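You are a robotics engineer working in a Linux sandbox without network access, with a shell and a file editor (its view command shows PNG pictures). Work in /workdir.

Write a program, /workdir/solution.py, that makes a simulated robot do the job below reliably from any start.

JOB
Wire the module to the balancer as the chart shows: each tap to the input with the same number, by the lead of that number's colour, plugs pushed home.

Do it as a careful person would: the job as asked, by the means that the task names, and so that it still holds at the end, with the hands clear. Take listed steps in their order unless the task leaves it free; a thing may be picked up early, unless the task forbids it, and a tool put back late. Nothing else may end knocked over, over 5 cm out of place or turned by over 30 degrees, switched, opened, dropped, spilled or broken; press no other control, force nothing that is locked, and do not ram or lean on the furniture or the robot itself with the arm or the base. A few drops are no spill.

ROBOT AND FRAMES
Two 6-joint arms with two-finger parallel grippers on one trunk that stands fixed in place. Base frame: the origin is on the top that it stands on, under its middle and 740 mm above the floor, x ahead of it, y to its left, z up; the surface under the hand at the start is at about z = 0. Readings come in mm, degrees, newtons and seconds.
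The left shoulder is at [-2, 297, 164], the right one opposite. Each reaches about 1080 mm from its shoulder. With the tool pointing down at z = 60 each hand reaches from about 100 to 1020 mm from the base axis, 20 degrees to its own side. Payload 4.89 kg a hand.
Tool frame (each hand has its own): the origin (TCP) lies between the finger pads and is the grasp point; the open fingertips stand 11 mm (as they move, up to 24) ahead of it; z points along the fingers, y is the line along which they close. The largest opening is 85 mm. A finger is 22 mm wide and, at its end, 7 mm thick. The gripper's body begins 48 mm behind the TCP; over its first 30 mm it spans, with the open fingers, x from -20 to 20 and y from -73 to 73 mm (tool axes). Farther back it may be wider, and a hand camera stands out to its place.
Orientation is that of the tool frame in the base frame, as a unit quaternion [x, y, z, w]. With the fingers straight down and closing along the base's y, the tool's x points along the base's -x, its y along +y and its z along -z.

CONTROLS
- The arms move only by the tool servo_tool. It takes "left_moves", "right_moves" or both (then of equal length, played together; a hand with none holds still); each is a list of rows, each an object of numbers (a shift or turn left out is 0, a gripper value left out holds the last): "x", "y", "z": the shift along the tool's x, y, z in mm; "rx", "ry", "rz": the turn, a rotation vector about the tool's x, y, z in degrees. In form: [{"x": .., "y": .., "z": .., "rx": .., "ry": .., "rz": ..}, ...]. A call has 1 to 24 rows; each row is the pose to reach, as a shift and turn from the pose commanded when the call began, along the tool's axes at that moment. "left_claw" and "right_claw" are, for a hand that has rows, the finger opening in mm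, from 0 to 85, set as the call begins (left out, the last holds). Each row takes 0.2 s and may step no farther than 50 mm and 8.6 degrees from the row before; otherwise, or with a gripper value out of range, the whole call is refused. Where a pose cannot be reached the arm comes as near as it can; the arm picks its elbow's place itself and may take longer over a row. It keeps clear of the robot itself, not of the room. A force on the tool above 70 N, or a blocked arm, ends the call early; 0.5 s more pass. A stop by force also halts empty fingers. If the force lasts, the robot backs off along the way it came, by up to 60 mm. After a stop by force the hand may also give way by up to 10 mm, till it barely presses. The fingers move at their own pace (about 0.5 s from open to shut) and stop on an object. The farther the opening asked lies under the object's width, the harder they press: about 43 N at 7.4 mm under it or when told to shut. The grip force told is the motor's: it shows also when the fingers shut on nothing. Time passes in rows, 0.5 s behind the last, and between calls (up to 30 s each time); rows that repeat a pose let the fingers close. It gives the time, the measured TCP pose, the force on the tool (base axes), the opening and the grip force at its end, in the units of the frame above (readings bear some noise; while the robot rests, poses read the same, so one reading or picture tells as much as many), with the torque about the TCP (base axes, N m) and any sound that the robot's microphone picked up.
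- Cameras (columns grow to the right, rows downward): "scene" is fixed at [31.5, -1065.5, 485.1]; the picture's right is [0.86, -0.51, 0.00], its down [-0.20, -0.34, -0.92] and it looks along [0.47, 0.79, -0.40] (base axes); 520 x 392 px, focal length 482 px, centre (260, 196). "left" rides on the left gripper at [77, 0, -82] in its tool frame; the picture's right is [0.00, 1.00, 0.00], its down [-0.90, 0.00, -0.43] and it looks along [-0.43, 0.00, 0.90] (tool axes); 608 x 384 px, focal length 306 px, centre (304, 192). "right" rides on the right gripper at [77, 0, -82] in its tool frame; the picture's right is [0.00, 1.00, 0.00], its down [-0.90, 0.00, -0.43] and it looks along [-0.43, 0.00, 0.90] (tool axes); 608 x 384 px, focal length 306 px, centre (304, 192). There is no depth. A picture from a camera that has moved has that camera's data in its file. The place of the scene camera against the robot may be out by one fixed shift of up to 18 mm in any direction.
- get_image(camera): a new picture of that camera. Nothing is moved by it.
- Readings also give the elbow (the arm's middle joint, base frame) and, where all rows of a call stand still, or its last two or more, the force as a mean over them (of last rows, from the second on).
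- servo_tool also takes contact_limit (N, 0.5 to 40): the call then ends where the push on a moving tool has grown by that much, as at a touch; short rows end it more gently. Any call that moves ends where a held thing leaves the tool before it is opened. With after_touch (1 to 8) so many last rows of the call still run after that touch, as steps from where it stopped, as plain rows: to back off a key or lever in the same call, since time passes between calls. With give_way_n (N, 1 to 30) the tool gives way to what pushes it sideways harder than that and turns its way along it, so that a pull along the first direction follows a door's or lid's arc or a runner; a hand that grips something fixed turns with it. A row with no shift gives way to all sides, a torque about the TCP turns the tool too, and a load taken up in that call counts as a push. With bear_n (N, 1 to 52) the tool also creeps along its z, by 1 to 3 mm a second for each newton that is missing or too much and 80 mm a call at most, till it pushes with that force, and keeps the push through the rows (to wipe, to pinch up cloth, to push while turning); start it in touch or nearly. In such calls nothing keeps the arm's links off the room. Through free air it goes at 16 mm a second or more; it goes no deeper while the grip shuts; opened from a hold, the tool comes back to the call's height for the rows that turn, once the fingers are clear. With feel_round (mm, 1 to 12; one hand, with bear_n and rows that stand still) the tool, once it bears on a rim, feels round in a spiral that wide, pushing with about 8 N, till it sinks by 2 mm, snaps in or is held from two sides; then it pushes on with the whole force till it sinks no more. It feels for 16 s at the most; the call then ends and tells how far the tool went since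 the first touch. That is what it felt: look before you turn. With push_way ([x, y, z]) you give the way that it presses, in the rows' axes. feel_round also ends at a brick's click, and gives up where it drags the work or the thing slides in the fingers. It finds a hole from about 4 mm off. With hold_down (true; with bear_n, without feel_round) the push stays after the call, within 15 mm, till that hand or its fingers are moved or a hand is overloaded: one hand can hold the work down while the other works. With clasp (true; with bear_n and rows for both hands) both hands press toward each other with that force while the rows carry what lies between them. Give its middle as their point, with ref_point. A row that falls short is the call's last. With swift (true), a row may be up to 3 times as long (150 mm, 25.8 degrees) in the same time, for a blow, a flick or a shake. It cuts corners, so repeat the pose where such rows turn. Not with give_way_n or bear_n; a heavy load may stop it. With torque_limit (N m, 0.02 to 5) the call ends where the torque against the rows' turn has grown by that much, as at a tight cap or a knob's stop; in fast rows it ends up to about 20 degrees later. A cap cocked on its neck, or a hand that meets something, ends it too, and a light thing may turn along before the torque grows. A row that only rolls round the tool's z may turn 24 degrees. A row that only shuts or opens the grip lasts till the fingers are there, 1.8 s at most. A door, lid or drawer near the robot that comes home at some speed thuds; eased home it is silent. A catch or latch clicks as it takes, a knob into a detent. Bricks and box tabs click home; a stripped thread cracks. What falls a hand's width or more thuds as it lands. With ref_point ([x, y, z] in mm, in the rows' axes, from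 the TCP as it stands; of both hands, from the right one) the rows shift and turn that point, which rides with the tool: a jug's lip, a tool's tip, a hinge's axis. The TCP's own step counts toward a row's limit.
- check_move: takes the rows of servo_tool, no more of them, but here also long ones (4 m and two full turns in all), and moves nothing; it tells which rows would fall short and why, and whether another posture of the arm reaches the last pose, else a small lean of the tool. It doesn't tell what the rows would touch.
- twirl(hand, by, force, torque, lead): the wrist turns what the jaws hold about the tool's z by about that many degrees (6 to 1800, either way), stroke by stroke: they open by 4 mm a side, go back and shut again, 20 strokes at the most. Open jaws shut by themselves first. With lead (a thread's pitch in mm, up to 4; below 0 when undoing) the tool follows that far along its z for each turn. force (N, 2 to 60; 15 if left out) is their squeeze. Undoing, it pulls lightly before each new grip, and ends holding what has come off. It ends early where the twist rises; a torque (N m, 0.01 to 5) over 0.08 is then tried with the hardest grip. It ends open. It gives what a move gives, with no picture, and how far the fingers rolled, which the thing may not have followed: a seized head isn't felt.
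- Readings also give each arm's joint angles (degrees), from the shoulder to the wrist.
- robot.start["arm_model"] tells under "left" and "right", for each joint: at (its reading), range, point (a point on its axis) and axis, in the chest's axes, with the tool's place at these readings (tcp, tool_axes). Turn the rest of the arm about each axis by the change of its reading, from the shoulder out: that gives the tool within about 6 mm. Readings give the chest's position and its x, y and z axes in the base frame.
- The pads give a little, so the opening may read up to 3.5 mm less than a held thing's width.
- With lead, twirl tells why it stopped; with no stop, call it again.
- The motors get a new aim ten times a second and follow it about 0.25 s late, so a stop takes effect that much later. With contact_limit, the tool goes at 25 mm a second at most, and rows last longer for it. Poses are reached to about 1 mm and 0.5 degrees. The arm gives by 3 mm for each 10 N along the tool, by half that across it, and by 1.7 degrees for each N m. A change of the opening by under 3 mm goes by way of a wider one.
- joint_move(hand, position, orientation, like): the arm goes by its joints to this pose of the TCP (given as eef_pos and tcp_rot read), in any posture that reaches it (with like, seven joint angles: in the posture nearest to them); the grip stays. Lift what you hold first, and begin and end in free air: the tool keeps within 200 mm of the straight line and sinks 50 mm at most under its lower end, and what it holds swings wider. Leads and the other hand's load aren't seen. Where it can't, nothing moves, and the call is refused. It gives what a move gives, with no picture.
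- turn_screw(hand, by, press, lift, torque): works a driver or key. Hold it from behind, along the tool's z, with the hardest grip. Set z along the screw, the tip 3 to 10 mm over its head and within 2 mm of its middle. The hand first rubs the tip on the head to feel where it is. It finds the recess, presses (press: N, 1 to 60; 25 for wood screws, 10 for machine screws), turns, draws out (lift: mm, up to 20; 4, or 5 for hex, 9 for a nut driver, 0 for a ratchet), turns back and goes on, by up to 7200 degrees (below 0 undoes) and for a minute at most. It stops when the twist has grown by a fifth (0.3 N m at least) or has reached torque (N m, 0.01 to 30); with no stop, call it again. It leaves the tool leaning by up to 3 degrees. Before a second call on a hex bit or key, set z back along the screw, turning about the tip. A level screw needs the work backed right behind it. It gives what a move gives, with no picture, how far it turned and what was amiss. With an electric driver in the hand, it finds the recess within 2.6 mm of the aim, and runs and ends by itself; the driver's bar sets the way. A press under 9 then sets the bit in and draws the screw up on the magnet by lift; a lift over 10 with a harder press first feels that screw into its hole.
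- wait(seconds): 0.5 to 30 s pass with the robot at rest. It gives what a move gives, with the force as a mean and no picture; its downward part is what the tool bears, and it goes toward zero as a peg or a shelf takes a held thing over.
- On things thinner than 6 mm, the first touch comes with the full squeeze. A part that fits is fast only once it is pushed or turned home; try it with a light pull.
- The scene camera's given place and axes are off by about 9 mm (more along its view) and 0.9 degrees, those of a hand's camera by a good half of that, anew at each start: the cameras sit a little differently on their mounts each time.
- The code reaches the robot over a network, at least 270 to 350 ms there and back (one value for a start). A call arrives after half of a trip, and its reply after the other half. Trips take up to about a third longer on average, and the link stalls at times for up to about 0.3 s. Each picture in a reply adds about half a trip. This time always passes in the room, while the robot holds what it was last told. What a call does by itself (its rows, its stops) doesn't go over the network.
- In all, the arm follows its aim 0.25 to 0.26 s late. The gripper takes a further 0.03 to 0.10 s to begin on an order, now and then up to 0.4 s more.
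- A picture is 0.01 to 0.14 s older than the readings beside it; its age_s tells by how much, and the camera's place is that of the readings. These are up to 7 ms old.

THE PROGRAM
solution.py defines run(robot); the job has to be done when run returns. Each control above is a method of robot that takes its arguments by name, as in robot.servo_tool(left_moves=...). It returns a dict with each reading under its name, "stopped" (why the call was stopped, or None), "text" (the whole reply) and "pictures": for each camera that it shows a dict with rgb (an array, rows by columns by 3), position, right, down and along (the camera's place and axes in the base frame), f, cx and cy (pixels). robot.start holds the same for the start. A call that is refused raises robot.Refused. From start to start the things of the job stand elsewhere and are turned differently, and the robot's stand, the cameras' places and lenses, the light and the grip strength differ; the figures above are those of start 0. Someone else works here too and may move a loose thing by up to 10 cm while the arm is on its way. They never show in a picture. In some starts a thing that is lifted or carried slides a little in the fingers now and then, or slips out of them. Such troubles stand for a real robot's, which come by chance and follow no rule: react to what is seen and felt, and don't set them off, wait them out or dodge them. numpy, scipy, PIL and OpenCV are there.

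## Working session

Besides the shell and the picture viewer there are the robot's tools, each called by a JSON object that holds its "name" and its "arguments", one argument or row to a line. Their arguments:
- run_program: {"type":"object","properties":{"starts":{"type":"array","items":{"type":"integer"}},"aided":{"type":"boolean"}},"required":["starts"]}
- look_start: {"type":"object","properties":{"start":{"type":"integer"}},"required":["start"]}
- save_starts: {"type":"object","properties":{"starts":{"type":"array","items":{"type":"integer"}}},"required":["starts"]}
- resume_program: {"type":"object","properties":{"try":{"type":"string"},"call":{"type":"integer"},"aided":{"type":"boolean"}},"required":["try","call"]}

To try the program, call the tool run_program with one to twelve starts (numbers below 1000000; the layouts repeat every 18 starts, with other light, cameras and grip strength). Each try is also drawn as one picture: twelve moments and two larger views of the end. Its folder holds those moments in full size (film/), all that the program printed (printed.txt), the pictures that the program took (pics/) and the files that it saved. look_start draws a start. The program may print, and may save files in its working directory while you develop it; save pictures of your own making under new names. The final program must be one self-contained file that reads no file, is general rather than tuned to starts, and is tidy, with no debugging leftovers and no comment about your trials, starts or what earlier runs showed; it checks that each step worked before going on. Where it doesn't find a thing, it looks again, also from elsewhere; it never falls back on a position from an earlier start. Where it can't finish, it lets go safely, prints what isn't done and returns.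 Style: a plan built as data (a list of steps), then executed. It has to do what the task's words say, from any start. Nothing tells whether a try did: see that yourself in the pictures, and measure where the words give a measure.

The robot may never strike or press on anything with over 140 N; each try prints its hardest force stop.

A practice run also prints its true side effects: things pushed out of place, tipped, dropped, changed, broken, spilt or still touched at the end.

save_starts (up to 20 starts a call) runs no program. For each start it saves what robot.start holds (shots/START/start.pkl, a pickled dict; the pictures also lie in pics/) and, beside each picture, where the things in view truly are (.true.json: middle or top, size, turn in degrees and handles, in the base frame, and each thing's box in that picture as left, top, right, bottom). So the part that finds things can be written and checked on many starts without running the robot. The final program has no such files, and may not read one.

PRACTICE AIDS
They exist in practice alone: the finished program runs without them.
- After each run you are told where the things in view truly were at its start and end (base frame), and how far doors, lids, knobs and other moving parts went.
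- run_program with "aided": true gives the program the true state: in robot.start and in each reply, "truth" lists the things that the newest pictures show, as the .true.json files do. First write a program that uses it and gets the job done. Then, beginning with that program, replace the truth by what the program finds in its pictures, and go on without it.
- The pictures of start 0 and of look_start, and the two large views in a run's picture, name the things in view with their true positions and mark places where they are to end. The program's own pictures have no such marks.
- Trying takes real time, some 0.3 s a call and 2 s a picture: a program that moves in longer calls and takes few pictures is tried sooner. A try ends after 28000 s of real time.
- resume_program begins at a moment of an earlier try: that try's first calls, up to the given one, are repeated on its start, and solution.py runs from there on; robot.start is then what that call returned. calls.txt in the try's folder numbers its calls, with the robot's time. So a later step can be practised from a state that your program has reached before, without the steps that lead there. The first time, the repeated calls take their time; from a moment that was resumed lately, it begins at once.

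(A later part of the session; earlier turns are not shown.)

```bash
cd /workdir; for s in 9 1 2; do echo "=== $s"; grep -vE "PRINT|locate|study|TROUBLE in free|#[0-9]+ free|label" runs/027_start$s/log.txt | awk -F'#' '$1>45' | sed -E 's/ +/ /g' | cut -c1-420; done
```

```text
=== 9
52#39 fit blue [16, 17, 18] [ 509.8 -426.5 12.4] q 0.91 lead 0.04 pin z -0.1 boot z 0.35 root -6.46
52#39 seize ends right merit 5.64 open 40 slant 13.35 wound 71 -52 anchor [ 259.9 -444. 40. ]
67#47 . r [ 518.9 -427.6 48.3] F [-2.3, 1.0, -3.1] w 31.7 stopped in row 11 (right hand): LIMIT
69#48 comes up False w 31.7
69#48 work_free [ 30.6 -45.2 2.2] 31.7 at [13.3 17.1]
70#50 squared [ 521.3 -426.7 32.6] F [-2.2 0.2 3.5] view 19
74#53 . r [725.1 80.3 532.3] F [0.0, 50.3, 7.2] w 0.1 the left wrist leant on something, up to 3436 N stopped in row 1 (left hand): the force on the tool passed its limit at 244 N (the readings are from after the stop)
74#54 probe 4/-0/4w32 7/1/3w32 -50/0/7w0 v20
76#56 slack from [-0.1 -1. 0. ] to [-0.1 -1. 0. ] at [903.8 -6.5 533.9] w 0.1 view 21
84#58 TROUBLE in work_free : its lead stays pinched in a strip
89#62 module False [0. 0. 0.]
89#62 find_module_again
109#73 fit blue [25, 26, 27] [ 508.3 -429.2 17.1] q 0.85 lead 0.07 pin z 0.62 boot z -0.04 root -2.59
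109#73 seize ends right merit 0.99 open 40 slant 39.98 wound -7 0 anchor [ 259.9 -444. 40. ]
130#79 shut right ends 2.2
138#81 TROUBLE in seize : the fingers shut to 2.2 mm
160#94 fit blue [30, 31, 32] [ 508.8 -429.1 17. ] q 0.9 lead 0.03 pin z 0.6 boot z -0.12 root -4.22
160#94 seize ends right merit 5.63 open 40 slant 38.84 wound -14 0 anchor [ 259.9 -444. 40. ]
182#101 shut right ends 2.8
189#103 TROUBLE in seize : the fingers shut to 2.8 mm
210#116 fit blue [35, 36, 37] [ 508.7 -429.4 16.7] q 0.9 lead 0.02 pin z 0.61 boot z -0.11 root -4.21
214#119 fit blue [35, 36, 37, 38] [ 508.2 -429.3 16.7] q 0.92 lead 0.06 pin z 0.63 boot z -0.03 root -2.84
214#119 seize ends right merit 1.39 open 40 slant 38.79 wound 3 -8 anchor [ 259.9 -444. 40. ]
237#126 shut right ends 2.8
245#128 TROUBLE in seize : the fingers shut to 2.8 mm
245#128 RESULT blue NOT freed
256#132 cpu 15.52 MB 207
=== 1
56#39 fit green [16, 17, 18] [ 395.2 -323.7 15.3] q 0.93 lead 0.08 pin z -0.43 boot z 0.25 root -3.97
56#39 seize ends right merit -3.82 open 40 slant 13.51 wound 42 -162 anchor None
67#43 . r [ 382.5 -318.6 27.6] F [-0.9, 1.1, -0.4] w 39.9 stopped in row 5 (right hand): LIMIT
70#45 . r [ 382.3 -318.5 36.2] F [0.5, 1.8, -3.8] w 33.7 stopped in row 7 (right hand): LIMIT
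71#46 comes up False w 32.5
71#46 work_free [-34.8 3.9 4.6] 32.5 at [-14.2 12.8]
73#48 squared [ 383.2 -329.5 27.7] F [-9.2 -4.7 7.4] view 19
81#54 . r [ 380.9 -358.6 27.8] F [-4.4, -0.6, -0.9] w 21.9 stopped in row 1 (right hand): the held thing left the tool
81#54 probe 5/-6/3w32 10/-7/3w32 17/-8/4w32 20/-8/2w32 23/-8/2w32 -1/-4/-1w22
82#56 slack from [-4.2 -1.1 -1.1] to [-4.2 -1.1 -1.1] at [ 380.2 -358.4 28. ] w 21.9 view 20
82#56 TROUBLE in work_free : the plug slipped in the right hand
82#56 give_up
101#69 fit green [23, 24, 25] [ 396.5 -334.7 17.8] q 0.86 lead 0.04 pin z -0.35 boot z 0.37 root 0.26
101#69 seize ends right merit 0.47 open 40 slant 31.04 wound -122 23 anchor None
117#75 . r [ 387.4 -332.4 37. ] F [1.6, -0.7, -3.2] w 31.8 stopped in row 3 (right hand): LIMIT
118#76 comes up False w 31.8
118#76 work_free [-34.1 -5.7 6.6] 31.8 at [-14.9 12.6]
120#78 squared [ 386.9 -329.4 31.4] F [-4.4 -5. 3. ] view 26
127#84 probe 2/-3/2w32 6/-5/2w32 11/-5/2w32 16/-6/1w32 19/-6/0w32 30/-24/15w25
127#84 TROUBLE in work_free : a move was refused: row 1 steps farther than a row can; nothing moved
127#84 give_up
131#86 . r [ 379.4 -339.9 35.7] F [0.2, 0.0, -0.4] w 40.4 right hand out of reach, approached as far as the arm can: row 1 (row 1: the arm can't take that pose from this posture; short by 0.0 mm and 3.0 degrees)
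148#98 fit green [29, 30, 31] [ 395.7 -334.8 17.8] q 0.93 lead 0.07 pin z -0.51 boot z 0.26 root -0.76
148#98 seize ends right merit -1.91 open 40 slant 39.07 wound -111 2 anchor None
163#103 . r [ 391.3 -330.9 33.7] F [-1.2, 0.2, -3.2] w 32.3 stopped in row 4 (right hand): LIMIT
164#104 comes up False w 32.3
164#104 work_free [-34.2 -5.5 6.6] 32.3 at [-11.3 10.1]
165#106 squared [ 391.8 -331.4 33. ] F [-3.3 3.1 -1.1] view 32
174#114 . r [ 384.9 -345.6 36.5] F [-13.5, 32.0, 3.2] w 26.8 stopped in row 1 (right hand): the force on the tool passed its limit at 74 N (the readings are from after the stop)
174#114 probe 9/-4/-2w32 16/-3/-2w32 21/-5/-2w32 31/-5/-4w32 45/-11/-7w32 v33 52/-12/-5w32 32/-14/3w27
179#118 slack from [-14.1 32.1 6.1] to [-0.5 4.3 -0.3] at [ 380.8 -333.7 37.9] w 22.6 view 34
179#118 TROUBLE in work_free : the plug slipped in the right hand
179#118 give_up
200#132 fit green [37, 38, 39] [ 396. -335.3 19.9] q 0.89 lead 0.05 pin z -0.55 boot z 0.18 root -0.92
200#132 seize ends right merit -4.03 open 40 slant 33.22 wound 75 174 anchor None
216#138 . r [ 381.2 -330.9 35.9] F [-2.1, 2.8, -2.4] w 32.1 stopped in row 4 (right hand): LIMIT
217#139 comes up False w 32.1
217#139 work_free [-34.5 -5.7 8.2] 32.1 at [-13.2 16.8]
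219#141 squared [ 382.9 -330.9 29.8] F [-10.1 1.4 0.9] view 40
227#147 . r [ 375.1 -342.4 30.6] F [-10.7, 18.0, 3.3] w 24.6 stopped in row 1 (right hand): the held thing left the tool
227#147 probe 7/-10/-1w32 13/-10/-1w32 19/-9/-3w32 32/-16/-2w32 36/-18/-4w32 18/-11/3w25
230#151 slack from [-11.1 18.5 3. ] to [-0.2 2.3 0. ] at [ 373.5 -336. 32.1] w 22.3 view 41
230#151 TROUBLE in work_free : the plug slipped in the right hand
230#151 give_up
235#154 RESULT green NOT freed
241#157 cpu 22.09 MB 206
=== 2
59#40 fit yellow [16, 17, 18] [ 228.2 -470.6 9.9] q 0.89 lead 0.04 pin z 0.11 boot z 0.03 root -6.28
59#40 seize ends right merit 14.27 open 40 slant 36.48 wound 1 4 anchor None
71#46 . r [ 223.6 -468.8 32.3] F [0.8, -1.2, -1.1] w 32.2 stopped in row 4 (right hand): LIMIT
72#47 comes up False w 32.2
72#47 work_free [-32.6 9.7 -0.1] 32.2 at [-14.3 13.1]
73#49 squared [ 226.2 -466.3 31. ] F [-5.7 -2.5 2.7] view 19
82#57 . r [ 223. -451.3 36.9] F [-16.2, -32.1, 8.5] w 29.1 stopped in row 1 (right hand): the held thing left the tool
82#57 probe 7/-7/3w32 12/-6/-1w32 15/-6/-0w32 24/-9/-2w32 41/-17/4w32 45/-19/6w32 v20 32/-16/8w29
86#62 slack from [-15.4 -32.3 7.2] to [ 1.2 -2. -1. ] at [ 221.9 -464.7 37.2] w 22.2 view 21
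86#62 TROUBLE in work_free : the plug slipped in the right hand
86#62 give_up
89#63 . r [ 221.5 -466.3 34.2] F [0.4, -4.2, 0.9] w 22.6 stopped in row 2 (right hand): LIMIT
106#76 fit yellow [24, 25, 26] [ 229.9 -466.9 15.3] q 0.87 lead 0.08 pin z -0.48 boot z 0.1 root -7.85
106#76 connect
106#76 seize lead right merit -6.84 open 19 slant 0.0 wound 1 2 anchor None
121#83 lift
123#84 . r [ 294.1 -452. 69.6] F [-2.4, -1.4, -2.2] w 2.2 stopped in row 4 (right hand): LIMIT
123#84 TROUBLE in lift : the plug does not come up
123#84 put_down [ 343.8 -491.5 3. ]
125#85 . r [ 293. -452.2 71.3] F [-3.0, -1.7, -3.8] w 2.2 stopped in row 1 (right hand): LIMIT
125#85 TROUBLE in put_down : the right hand was stopped on its way
125#85 TROUBLE in connect : the plug does not come up
125#85 give_up
144#99 fit yellow [29, 30, 31] [ 230.2 -466.9 15.9] q 0.85 lead 0.05 pin z -0.45 boot z 0.21 root -7.8
144#99 seize ends right merit 8.98 open 40 slant 27.63 wound -3 -1 anchor None
156#104 . r [ 225.9 -472.5 34.6] F [0.0, 0.0, 1.0] w 40.1 stopped in row 5 (right hand): LIMIT
159#106 . r [ 225.9 -473.1 43.2] F [-2.5, -1.6, -2.8] w 32.8 stopped in row 7 (right hand): LIMIT
160#107 comes up False w 32.6
160#107 work_free [-31.3 13.3 5.7] 32.6 at [-12.3 15.6]
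162#109 squared [ 226.5 -460.4 32.6] F [-2.3 -1.4 1.8] view 32
169#115 . r [ 222.6 -449.4 37.1] F [-4.2, -18.4, 3.0] w 32.3 stopped in row 1 (right hand): the held thing left the tool
169#115 probe 6/-2/-1w33 12/-3/0w32 16/-4/0w32 19/-6/1w32 27/-10/4w32 18/-4/3w32
174#118 . r [ 220.5 -458.6 39.9] F [0.2, -4.8, 0.7] w 22.5 stopped in row 1 (right hand): the held thing left the tool
175#120 slack from [ -3.9 -18. 3.4] to [-0.2 1.2 0.7] at [ 220.5 -458.9 40. ] w 22.1 view 33
175#120 TROUBLE in work_free : the plug slipped in the right hand
175#120 give_up
177#121 . r [ 219.8 -459.4 37.6] F [-0.9, 1.1, 1.3] w 22.4 stopped in row 2 (right hand): LIMIT
194#134 fit yellow [36, 37, 38] [ 229.7 -469.5 16.8] q 0.86 lead 0.04 pin z -0.52 boot z 0.12 root -7.96
194#134 connect
194#134 TROUBLE in connect : its plug cannot be taken where it lies
194#134 RESULT yellow NOT freed
201#136 cpu 16.55 MB 213
```

```bash
cd /workdir && for s in 3 5 8 12; do echo "=== $s"; grep -vE "PRINT|locate|study|TROUBLE in free|#[0-9]+ free|label|comes up False|LIMIT" runs/027_start$s/log.txt | awk -F'#' '$1>45' | sed -E 's/ +/ /g' | cut -c1-300; done
```

```text
=== 3
54#39 fit white [16, 17, 18] [ 449.2 -327.7 9.5] q 0.87 lead 0.03 pin z 0.11 boot z 0.36 root -5.95
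54#39 seize ends right merit 0.85 open 40 slant 24.71 wound -153 16 anchor None
67#46 work_free [-30.4 -46.9 -1.6] 32.3 at [-14. 14.]
68#48 squared [ 441. -327.4 30.7] F [ 1.8 0.4 -2.2] view 19
76#55 . r [ 433.6 -343. 36.4] F [-5.9, 22.3, 4.7] w 25.1 stopped in row 1 (right hand): the held thing left the tool
76#55 probe 3/2/-3w32 12/4/-5w32 18/4/-6w32 21/1/-5w33 26/2/-6w33 31/-4/-3w33 22/-6/5w25
81#60 slack from [-5.2 21.6 4.4] to [-0.2 0.2 -0.2] at [ 434.2 -333.8 38.4] w 21.9 view 20
81#60 TROUBLE in work_free : the plug slipped in the right hand
81#60 give_up
100#74 fit white [23, 24, 25] [ 448.1 -330.8 15.4] q 0.94 lead 0.09 pin z -0.44 boot z 0.14 root -4.89
100#74 seize ends right merit 11.91 open 40 slant 18.3 wound 174 -1 anchor None
119#83 work_free [-31.8 -50.2 9.2] 32.0 at [-12.7 13.6]
121#85 squared [ 438.2 -331.3 31.1] F [-5.7 -6. 3.8] view 26
128#90 . r [ 428. -342.8 30.3] F [-0.3, -0.3, -0.4] w 15.4 stopped in row 1 (right hand): the held thing left the tool
128#90 probe 1/-6/3w32 6/-5/2w32 12/-6/1w32 10/-6/6w32 -0/-0/-0w15
128#92 slack from [-0.1 -0.4 0.2] to [-0.1 -0.4 0.2] at [ 428. -343.5 30.8] w 15.4 view 27
128#92 TROUBLE in work_free : the plug slipped in the right hand
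128#92 give_up
159#107 fit white [30, 31, 32] [ 448.2 -327.4 9.3] q 0.92 lead 0.06 pin z 0.05 boot z 0.62 root -2.27
159#107 seize ends right merit 13.89 open 40 slant 24.14 wound 164 32 anchor None
175#112 TROUBLE in seize : the fingers met something on the way in
197#125 fit white [35, 36, 37] [ 448.5 -327.2 9.4] q 0.95 lead 0.06 pin z 0.04 boot z 0.56 root -3.38
197#125 seize ends right merit 13.93 open 40 slant 2.1 wound 167 27 anchor None
219#133 TROUBLE in seize : the fingers met something on the way in
219#133 RESULT white NOT freed
239#145 fit yellow [40, 41, 42] [ 225.6 -249.1 11.6] q 0.74 lead 0.03 pin z 0.3 boot z 0.28 root 0.05
239#145 seize ends right merit -2.38 open 40 slant 17.71 wound 4 -37 anchor None
256#154 TROUBLE in seize : the fingers met something on the way in
273#165 fit yellow [45, 46, 47] [ 225.5 -248.8 11.1] q 0.83 lead 0.09 pin z 0.3 boot z 0.23 root -0.09
273#165 seize ends right merit 11.31 open 40 slant 17.4 wound 6 -36 anchor None
292#175 TROUBLE in seize : the fingers met something on the way in
311#186 fit yellow [50, 51, 52] [ 225.4 -248.7 11.1] q 0.81 lead 0.08 pin z 0.3 boot z 0.18 root -0.09
311#186 seize ends right merit 11.15 open 40 slant 17.25 wound -18 -7 anchor None
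333#199 TROUBLE in seize : the fingers met something on the way in
351#210 fit yellow [55, 56, 57] [ 225.5 -249.2 10.9] q 0.78 lead 0.07 pin z 0.31 boot z 0.23 root -0.05
351#210 seize ends right merit 11.27 open 40 slant 18.0 wound -16 -13 anchor None
368#219 TROUBLE in seize : the fingers met something on the way in
368#219 RESULT yellow NOT freed
380#222 cpu 28.73 MB 205
=== 5
60#42 fit white [17, 18, 19] [ 178.1 -263. 10.8] q 0.67 lead 0.03 pin z 0.12 boot z 0.34 root -3.19
60#42 seize ends right merit -8.53 open 40 slant 13.68 wound -18 -15 anchor [ 430.1 -250.9 40. ]
79#50 work_free [-32.3 -32.8 0.6] 32.4 at [13.8 20.1]
80#52 squared [ 169. -258.4 34.9] F [-0.6 1.2 3. ] view 20
86#57 . r [ 163.6 -249. 37.1] F [-3.7, -17.1, 4.9] w 25.2 stopped in row 1 (right hand): the held thing left the tool
86#57 probe 6/-1/2w32 10/-2/2w32 20/-3/2w32 31/-9/6w32 17/-4/5w25
89#61 slack from [ -5.2 -16.9 4.6] to [ 0. -0.7 0.3] at [ 161.6 -256.2 40.4] w 22.7 view 21
89#61 TROUBLE in work_free : the plug slipped in the right hand
89#61 give_up
122#79 fit white [24, 25, 26] [ 176.8 -263.5 12.8] q 0.74 lead 0.06 pin z -0.28 boot z 0.26 root -2.91
122#79 seize ends left merit 5.28 open 40 slant 8.32 wound -20 -4 anchor [ 430.1 -250.9 40. ]
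147#89 work_free [-34.4 -34.6 2.7] 32.2 at [13.5 14.8]
149#91 squared [ 163.5 -264.3 26.5] F [-6. 4.2 2.9] view 27
155#96 . l [ 153.4 -251.7 31.2] F [-12.0, -7.7, 0.7] w 24.1 stopped in row 1 (left hand): the held thing left the tool
155#96 probe 2/-7/1w32 7/-7/-0w32 9/-8/-1w32 17/-17/-1w32 8/-12/1w24
157#99 slack from [-16.2 -6.2 2.3] to [-3.7 -1. 1.4] at [ 148.9 -252.3 32.5] w 22.9 view 28
157#99 TROUBLE in work_free : the plug slipped in the left hand
157#99 give_up
188#116 fit white [31, 32, 33] [ 173.8 -258.6 20.8] q 0.73 lead 0.06 pin z 0.18 boot z -0.09 root 4.55
188#116 seize ends left merit -1.65 open 40 slant 10.37 wound -38 12 anchor [ 430.1 -250.9 40. ]
203#122 work_free [-36.1 -29.3 11.1] 32.2 at [14.7 15.9]
205#124 squared [ 154.3 -266.7 41.2] F [ 0.9 -1.6 3.5] view 34
207#126 probe 5/-0/2w32 2/-5/1w22
207#126 TROUBLE in work_free : a move was refused: row 1 steps farther than a row can; nothing moved
207#126 give_up
244#145 fit white [37, 38, 39] [ 173.1 -260. 22.7] q 0.68 lead 0.08 pin z 0.09 boot z -0.04 root 4.2
244#145 seize ends left merit 1.71 open 40 slant 13.15 wound -34 9 anchor [ 430.1 -250.9 40. ]
260#153 work_free [-37.2 -30.6 11.8] 32.1 at [-14.3 13.5]
261#155 squared [ 163.8 -254.1 39.7] F [0.2 2.1 0.1] view 40
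265#158 . l [ 163.9 -250.1 39.9] F [2.3, -9.4, -2.5] w 32.3 stopped in row 1 (left hand): the held thing left the tool
265#158 probe 1/1/-2w32 6/2/-2w32 9/2/-2w32
267#161 slack from [ 2.3 -10.2 -2.6] to [ 0.5 -0.9 0.9] at [ 164.7 -252.2 39.4] w 32.3 view 41
273#162 . l [ 164.7 -181.3 49.6] F [-0.9, -0.9, -0.2] w 22.5 heard: thud
273#163 slack from [-0.9 -0.9 -0.2] to [-0.9 -0.9 -0.2] at [ 164.5 -180.7 49.7] w 22.5 view 42
273#163 TROUBLE in work_free : the plug slipped in the left hand
273#163 give_up
278#166 RESULT white NOT freed
287#170 cpu 18.42 MB 204
=== 8
55#39 fit black [16, 17, 18] [516.6 317.5 15.9] q 0.73 lead 0.03 pin z 0.06 boot z -0.07 root -1.65
55#39 seize ends left merit 10.69 open 40 slant 12.41 wound -18 1 anchor [259.3 300.2 40. ]
72#48 work_free [37.5 38.7 5.5] 32.4 at [ 4. 24.8]
74#50 squared [511.8 320.9 43.6] F [10.9 7.3 1.5] view 19
81#56 probe -4/11/0w32 6/12/0w32 12/12/0w32 22/13/6w33 28/12/4w33 6/8/6w23
82#57 . l [507.9 343. 46.7] F [0.5, 3.3, 1.5] w 23.0 stopped in row 1 (left hand): the held thing left the tool
82#58 slack from [0.5 3.3 1.5] to [0.5 3.3 1.5] at [507.7 343.8 46.6] w 23.0 view 20
82#58 TROUBLE in work_free : the plug slipped in the left hand
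82#58 give_up
100#71 fit black [23, 24, 25] [514.9 313.1 22.8] q 0.84 lead 0.09 pin z -0.69 boot z -0.09 root -2.73
100#71 seize ends left merit 3.09 open 40 slant 48.9 wound -15 -7 anchor [259.3 300.2 40. ]
116#78 TROUBLE in seize : the fingers met something on the way in
131#89 fit black [28, 29, 30] [514.9 313.2 23.8] q 0.67 lead 0.07 pin z -0.67 boot z -0.16 root -2.42
131#89 seize ends left merit -1.27 open 40 slant 42.29 wound -17 -9 anchor [259.3 300.2 40. ]
145#96 TROUBLE in seize : the fingers met something on the way in
160#107 fit black [33, 34, 35] [515. 312.9 23.3] q 0.77 lead 0.03 pin z -0.66 boot z -0.22 root -1.82
160#107 seize ends left merit -1.35 open 40 slant 41.04 wound -19 -10 anchor [259.3 300.2 40. ]
176#116 work_free [35.2 32.8 12.9] 32.4 at [13.5 16.7]
178#118 squared [526.2 318.7 39.3] F [5.6 7.1 5.4] view 36
186#124 . l [530. 328.7 43.7] F [5.6, -12.2, -0.7] w 24.1 stopped in row 1 (left hand): the held thing left the tool
186#124 probe -2/5/4w32 5/6/3w32 9/8/3w32 16/7/-1w32 17/8/-0w32 12/6/-1w24
189#128 slack from [ 4.9 -11.1 -1.2] to [ 1.4 -1.2 0.2] at [530.7 325. 42. ] w 21.9 view 37
189#128 TROUBLE in work_free : the plug slipped in the left hand
189#128 give_up
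194#131 RESULT black NOT freed
200#134 cpu 14.1 MB 201
=== 12
55#40 fit green [16, 17, 18] [446.9 -0.7 15.4] q 0.87 lead 0.02 pin z -0.06 boot z 0.29 root -3.38
58#42 fit green [16, 17, 18, 19] [446.7 -1.1 15.4] q 0.91 lead 0.06 pin z -0.07 boot z 0.31 root -3.73
58#42 seize ends right merit -5.21 open 40 slant 36.19 wound -20 -149 anchor None
73#49 work_free [-32.5 79.4 4.7] 32.4 at [13.4 12.8]
75#51 squared [444. -13.1 34.8] F [-0.6 7.2 0. ] view 20
82#57 . r [442.8 -42.9 39.2] F [-1.7, -0.7, 2.0] w 21.9 stopped in row 1 (right hand): the held thing left the tool
82#57 probe 11/-0/0w32 17/-0/1w32 23/-0/-1w32 28/-3/-0w33 31/-4/2w33 -1/-2/2w22
84#59 slack from [-2.1 0. 3.8] to [-2.1 0. 3.8] at [443.2 -43.5 39. ] w 21.5 view 21
84#59 TROUBLE in work_free : the plug slipped in the right hand
84#59 give_up
105#74 fit green [24, 25, 26] [420.9 -33.9 7.1] q 0.8 lead 0.07 pin z 0.02 boot z 1.0 root 32.3
105#74 connect
105#74 seize lead right merit -7.09 open 19 slant 0.0 wound -139 0 anchor None
114#78 lift
116#79 put_down [362.5 -48.4 3. ]
152#95 fit green [29, 30, 31] [395.3 -23.9 7.7] q 0.9 lead 0.1 pin z 0.04 boot z 0.38 root 78.57
152#95 connect
152#95 seize pin left merit 1.28 open 17 slant 0.0 wound -54 -5 anchor None
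165#100 lift
167#101 hand_over
179#102 receive [444.2 -40. 139.9]
183#105 held green pin [32, 33] q 0.79 tip moved [0.2 0.4 1. ] deg 3.41
194#112 insert Socket(box='module', number=5)
215#118 held green top [34, 35] q 0.67 tip moved [ 0.1 -0.2 0.8] deg 0.59
222#121 gauge True 0.08
233#129 pushed 0.2 snap 1 F 0.1 boot -171 winding -52 view 
252#142 fit green [38, 39, 40] [311.8 32.6 5.9] q 0.85 lead 0.07 pin z 0.03 boot z 0.02 root 37.9
252#142 connect
252#142 seize pin left merit 2.01 open 17 slant 1.89 wound -41 -44 anchor [457.6 134.6 116. ]
263#147 lift
266#148 hand_over
276#149 receive [294.5 79.1 185.5]
280#153 held green pin [41, 42] q 0.76 tip moved [1.3 0.2 1.7] deg 8.32
291#160 insert Socket(box='balancer', number=5)
307#167 held green top [43, 44] q 0.49 tip moved [0.6 0.3 0. ] deg 0.87
313#170 gauge True 0.86
319#173 pushed 0.3 snap 1 F 1.0 boot 0 winding 6 view 
322#175 RESULT green NOT freed
329#178 cpu 18.84 MB 243
```

```bash
cd /workdir; ls; wc -l src/*.py
```

```text
ba0.py
ba1.py
build.py
calib0.pkl
cur
cv.py
cw.py
dv.py
e1.py
e10.py
e2.py
e3.py
e4.py
e5.py
e6.py
e7.py
e8.py
e9.py
ed.py
exp_base.py
fake.py
fits.pkl
hooks.py
hv.py
kin0.py
layouts.pkl
lg.py
lib.py
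mont.py
pics
rect.py
runs
shots
snags.pkl
solution.py
src
src_v1
src_v2
src_v3
src_v4
start0
t1.py
t10.py
t11.py
t12.py
t13.py
t2.py
t20.py
t21.py
t22.py
t23.py
t24.py
t25.py
t26.py
t27.py
t28.py
t3.py
t30.py
t31.py
t32.py
t33.py
t34.py
t35.py
t4.py
t4b.py
t5.py
t6.py
t7.py
t8.py
t9.py
v
vs.py
   287 src/p1_body.py
   261 src/p2_rig.py
   174 src/p3_view.py
   107 src/p4_paint.py
   312 src/p5_bench.py
   181 src/p6_plug.py
   192 src/p7_grasp.py
   472 src/p8_hands.py
   320 src/p9_job.py
  2306 total
```

```bash
cd /workdir; cat src/p9_job.py
```

```text
# ---------------------------------------------------------------- the job

ORDER = (4, 3, 2, 1, 5, 6, 7, 8)
ROUNDS, MOST_TUGS = 4, 4
Step = namedtuple("Step", "title action arguments tries")
Find = namedtuple("Find", "point socket mate anchor")


class Lead:
    """One lead: its sockets, its colour, and what has been tried on it."""

    def __init__(self, number, colour):
        self.sockets, self.colour = [Socket(box, number) for box in SOCKET_TOP], colour
        self.side = 1 if number < 4 else -1
        self.failures, self.places, self.hints = [], [], []
        self.stuck, self.pinched, self.tugs = None, None, 0

    def setbacks(self, point):
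        """The tool poses that have failed on the plug at this point."""
        return [tool for place, tool in self.failures if distance(place, point) < 25]

    def repeats(self, point, grasp):
        """How often much the same grasp has failed on the plug at this point."""
        return sum(distance(grasp.T[:3, 3], tool[:3, 3]) < 10 and angle_between(grasp.T, tool) < 20
                   for tool in self.setbacks(point))


class Job:
    def __init__(self, robot):
        self.rig = Rig(robot)
        self.bench = Bench(self.rig)
        self.handler = Handler(self.rig, self.bench)
        self.leads, self.views, self.verified = [], [], set()

    def find_boxes(self):
        if not self.bench.tables:
            self.bench.find_boxes()

    def read_chart(self):
        if not self.bench.tables:
            raise Trouble("the boxes have not been found")
        if not self.leads:
            self.leads = [Lead(number, colour) for number, colour in enumerate(self.bench.read_chart())]

    def open_sockets(self, lead):
        return [socket for socket in lead.sockets if socket not in self.bench.plugged]

    def place(self, socket):
        return self.bench.seated(socket)[:3, 3]

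    def loose(self, point):
        return all(distance(point, self.place(socket)) > 18 for socket in self.bench.plugged)

    def standing(self, point, slack):
        """Whether a plug with its middle here stands in a hole or a socket."""
        holes = np.vstack([self.bench.holes()] + [self.bench.sockets(box) for box in SOCKET_TOP])
        return np.linalg.norm(holes + UP * BODY[2] - point, axis=1).min() < slack

    def surveys(self, lead):
        """Sets of pictures in which the lead's plugs may show: first its side of the bench, then farther afield."""
        bench, (x, y) = self.bench, self.bench.rows["balancer"][:2]
        for side, eyes in ((lead.side, [(70, 260, 0), (260, 260, 8)]), (lead.side, [(90, 60, 0), (250, 60, 5), (-20, 100, -12)]),
                           (lead.side, [(-10, 330, -15), (130, 470, 0), (300, 420, 15)]), (-lead.side, [(70, 260, 0), (260, 260, 8)])):
            poses = [looking(np.array([x + ahead, y + side * aside, 390]), lean) for ahead, aside, lean in eyes]
            for hand in HANDS[::side]:
                self.rig.park(OTHER[hand], poses)
                self.views = bench.try_looks(hand, poses)
                if self.views:
                    yield self.views
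                    break

    def candidates(self, lead, views):
        """Places where a loose plug of this lead seems to be, the one to take first at the front."""
        bench, sockets = self.bench, self.open_sockets(lead)
        points = lead.hints + bench.standing_spots(views, lead.colour)
        points += [spot for spot, _ in bench.spots(views, lead.colour)
                   if self.loose(spot) and all(distance(spot, point) > 35 for point in points)]
        if len(sockets) == 1:
            anchor = self.place(next(socket for socket in lead.sockets if socket not in sockets))
            return [Find(point, sockets[0], anchor, anchor) for point in points if distance(point, anchor) < LEASH + 70][:4]
        options = []
        for rank, point in enumerate(points[:4]):
            other = points[0 if rank else min(1, len(points) - 1)]
            mate = None if other is point else other
            anchor = mate if self.standing(other, 14) else None
            cramped = min(thing.gap(point) for thing in bench.things()[:2]) < 60 or self.strip_beside(point) is not None
            cost = 400 * len(lead.setbacks(point)) + 1000 * (rank > 1) - 150 * self.standing(point, 14) - 200 * cramped
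            cost -= 300 * (rank < len(lead.hints))
            pulls = [max(distance(other, self.place(socket)) - 270, 0) * (1 if anchor is None else 5)
                     + 0.3 * abs(point[0] - self.place(socket)[0]) - 1000 * (distance(point, self.place(socket)) < 14)
                     for socket in sockets]
            options.append((cost + min(pulls), Find(point, sockets[np.argmin(pulls)], mate, anchor)))
        return [find for _, find in sorted(options, key=lambda option: option[0])]

    def study(self, lead, point):
        """Look closely at a place.  Gives the pose of the lead's plug there and the pictures, or None."""
        bench, views, standing = self.bench, [], self.standing(point, 1)
        for count in range(1, 6):
            views.append(bench.close_look(point, views))
            if count > 1 and not standing:
                spots = [spot for spot, _ in bench.spots(views, lead.colour, 2)
                         if distance(spot[:2], point[:2]) < 60 and self.loose(spot)]
                if not spots and count > 2:
                    return None
                point = spots[0] if spots else point
            if count > 2:
                holes = np.vstack([bench.holes()] + [self.place(socket) - UP * BODY[2] for socket in self.open_sockets(lead)])
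                fit = fit_plug(views, lead.colour, point, bench.things(), bench.strips(), holes)
                quality = fit.quality + 0.28 * (self.standing(fit.T[:3, 3], 4) and fit.T[2, 2] < -0.95)
                if quality < 0.4 or not self.loose(fit.T[:3, 3]):
                    return None
                if quality > 0.5 and (fit.lead > 0.025 or count == 5):
                    return fit.T, views
        return None

    def finds(self, lead):
        """Places worth a close look, survey after survey; a plug that is known to be stuck comes last."""
        seen, stuck = [], []
        for count, views in enumerate(self.surveys(lead)):
            if count == 0:
                self.bench.follow_module(views)
            for find in self.candidates(lead, views):
                if all(distance(find.point, point) > 20 for point in seen):
                    seen.append(find.point)
                    if lead.stuck is not None and distance(find.point, lead.stuck) < 40:
                        stuck.append(find)
                    else:
                        yield find
        yield from stuck

    def locate(self, lead):
        """Find a loose plug of the lead.  Gives its pose, the close pictures of it, and what was found from afar."""
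        for find in self.finds(lead):
            with contextlib.suppress(Trouble):
                found = self.study(lead, find.point)
                if found is not None:
                    return *found, find
        self.call_for_tow(lead, np.mean([self.place(socket) for socket in lead.sockets], axis=0) * [1, 1, 0])
        raise Trouble("no loose plug of it was found")

    def call_for_tow(self, lead, point):
        """Have the lead's other plug taken next, out of its socket if need be, to drag this one into the open."""
        lead.stuck = point
        for socket in lead.sockets:
            if self.bench.plugged.pop(socket, None):
                lead.hints = [self.place(socket)]

    def choose(self, lead, T, views, find):
        """The best grasp, the lead's course, and whether the plug can go to the socket without being laid down."""
        handler, point, best = self.handler, T[:3, 3], (-np.inf, None, None, False)
        in_reach = find.anchor is None or distance(find.anchor, self.place(find.socket) + UP * 70) < LEASH
        takers = {hand: handler.takers(OTHER[hand], find.socket) for hand in HANDS}
        for reach, leaning, most in ((60, False, 80), (120, True, 300)):
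            points, own = clutter(views, T, lead.colour, reach)
            course = lead_course(T, points[own], find.mate)
            for grasp in rank_grasps(self.rig, T, grasp_options(T, points[own], leaning), points, own, most):
                if grasp.merit <= best[0]:
                    break
                hold = Hold(grasp.hand, grasp.kind, grasp.T, T, course)
                seating = handler.prospect(hold, find.socket, takers[grasp.hand]) if in_reach else None
                if seating is None:
                    cost = 9 * (grasp.kind in PINCHED)
                else:
                    cost = 0.7 * min(seating, 9) + 3 * len(lead.setbacks(point))
                option = (grasp.merit - cost - 3 * lead.repeats(point, grasp), grasp, course, seating is not None)
                best = max(best, option, key=lambda option: option[0])
            if best[0] > -11:
                break
        return best[1:]

    @contextlib.contextmanager
    def attempt(self, lead, point, grasp):
        """If what follows goes wrong, note the grasp as a failure and lay the plug down if it is still held."""
        try:
            yield
        except Trouble:
            lead.failures.append((point, grasp.T))
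            if self.handler.hold is not None and self.handler.holds():
                with contextlib.suppress(Trouble):
                    self.lay_down(lead, point)
            raise

    def connect(self, lead, T, views, find):
        """Take a loose plug of the lead and seat it or, if it lies badly, lay it down in a better place."""
        handler, point = self.handler, T[:3, 3]
        grasp, course, direct = self.choose(lead, T, views, find)
        if grasp is None or len(lead.setbacks(point)) % 4 == 3:
            lead.failures.append((point, T))
            self.call_for_tow(lead, point)
            raise Trouble("its plug cannot be taken where it lies")
        towing = lead.stuck is not None and distance(lead.stuck, point) > 40 and len(self.open_sockets(lead)) == 2
        with self.attempt(lead, point, grasp):
            handler.seize(grasp, T, lead.colour, course, None if towing else find.anchor)
            handler.lift()
            if towing:
                handler.tow(lead.stuck, lead.side)
            lead.stuck = None
            if not direct:
                return self.lay_down(lead, point)
            if grasp.kind == "pin":
                handler.hand_over(find.socket)
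            handler.insert(find.socket)
            self.bench.plugged[find.socket] = lead.colour

    def lay_down(self, lead, origin):
        handler, hand = self.handler, self.handler.hold.hand
        load = self.rig.loads[hand]
        for place in self.bench.free_places(self.views, lead.colour, origin, load, hand, lead.places + [origin]):
            with contextlib.suppress(NoWay):
                handler.put_down(place, origin if load.anchor is None else load.anchor)
                lead.places.append(place)
                lead.hints = [place + UP * 4]
                return
        raise Trouble("there is no place to lay the plug down")

    def strip_beside(self, point):
        """The strip on or against which a plug with its middle here lies, if any."""
        strip = min(self.bench.strips(), key=lambda strip: strip.gap(point))
        return strip if strip.gap(point) < 18 and not self.standing(point, 5) else None

    def seems_pinched(self, lead, T):
        """Whether the plug lies at a strip, and its boot points into the strip or it has not come away before."""
        point, strip = T[:3, 3], self.strip_beside(T[:3, 3])
        known = lead.pinched is not None and distance(lead.pinched, point) < 35
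        return strip is not None and bool(known or strip.gap(carry(T, LEAD_ROOT)) < 1 or lead.setbacks(point))

    def freeing_grasp(self, lead, T, strip, points, own):
        """A grasp by the ends with which the plug can be pulled along the strip, or None."""
        handler, rated = self.handler, []
        for grasp in rank_grasps(self.rig, T, end_options(T), points, own, 500)[:150]:
            path, way = handler.squaring(grasp.hand, grasp.T, T, strip)
            if path:
                reach = len(handler.stroke(grasp.hand, path[-1], way, 8, 9))
                rated.append((grasp.merit + 4 * reach - 5 * lead.repeats(T[:3, 3], grasp), grasp))
        return max(rated, key=lambda option: option[0], default=(0, None))[1]

    def free(self, lead, T, views, find):
        """Work a pinched lead loose and lay its plug down, or take the plug one step toward that."""
        handler, point = self.handler, T[:3, 3]
        strip, (points, own) = self.strip_beside(point), clutter(views, T, lead.colour, 60)
        fitted, T = T, min((T @ roll for roll in LOOK_ALIKE_TURNS[:4]), key=lambda T: max(strip.gap(carry(T, LEAD_ROOT)), 5))
        grasp = self.freeing_grasp(lead, T, strip, points, own)
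        if grasp is None:
            return self.connect(lead, fitted, views, find)
        with self.attempt(lead, point, grasp):
            handler.seize(grasp, T, lead.colour, lead_course(T, points[own], find.mate), find.anchor)
            if not handler.comes_up(7):
                lead.tugs += 1
                handler.work_free(strip)
            lead.pinched, lead.tugs = None, 0
            self.lay_down(lead, point)

    def wire(self, number, hard_cases):
        """Seat both plugs of a lead.  One that is pinched in a strip is a hard case, left till the strips are clear."""
        if not self.leads:
            raise Trouble("the chart has not been read")
        lead = self.leads[number - 1]
        for _ in range(8):
            if not self.open_sockets(lead) or lead.pinched is not None and not (hard_cases and lead.tugs < MOST_TUGS):
                return
            T, views, find = self.locate(lead)
            self.verified = {socket for socket in self.verified if abs(socket.number - number + 1) > 1}
            if self.seems_pinched(lead, T):
                lead.pinched, lead.hints = T[:3, 3], [T[:3, 3]]
                if hard_cases:
                    self.free(lead, T, views, find)
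            else:
                lead.hints = []
                self.connect(lead, T, views, find)
        if self.open_sockets(lead):
            raise Trouble("its plug does not come to lie well")

    def check(self):
        """Press on the seated plugs; one that is missing or not home counts as loose again."""
        sockets = sorted(set(self.bench.plugged) - self.verified)
        if sockets:
            self.bench.find_module_again()
        for socket in sockets:
            height = self.handler.press(socket)
            if -3.5 < height < HOME_WITHIN:
                self.verified.add(socket)
            else:
                del self.bench.plugged[socket]
                self.leads[socket.number].hints += [self.place(socket)] * bool(height > 0)

    def retire(self):
        for hand in HANDS:
            self.rig.travel(hand, PARKING[hand][0], 85)

    def undone(self):
        if not self.leads:
            return ["all of the wiring"]
        return [f"{lead.colour} lead to the {socket.box}" for lead in self.leads for socket in self.open_sockets(lead)]

    def execute(self, step):
        for _ in range(step.tries):
            try:
                return step.action(self, *step.arguments)
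            except Trouble as trouble:
                print(f"{step.title}: {trouble}")
                if self.handler.hold is not None:
                    with contextlib.suppress(Trouble):
                        self.handler.give_up()


def run(robot):
    plan = [Step("find the boxes", Job.find_boxes, (), 2), Step("read the chart", Job.read_chart, (), 2)]
    plan += [Step(f"wire lead {number}", Job.wire, (number, hard_cases), 5)
             for hard_cases in (False, True) for number in ORDER]
    plan += [Step("press every plug home", Job.check, (), 2), Step("clear the hands", Job.retire, (), 3)]
    job = Job(robot)
    for _ in range(ROUNDS):
        for step in plan:
            job.execute(step)
        if not job.undone():
            print("All eight leads are wired.")
            return
    print("Not done:", ", ".join(job.undone()))
```

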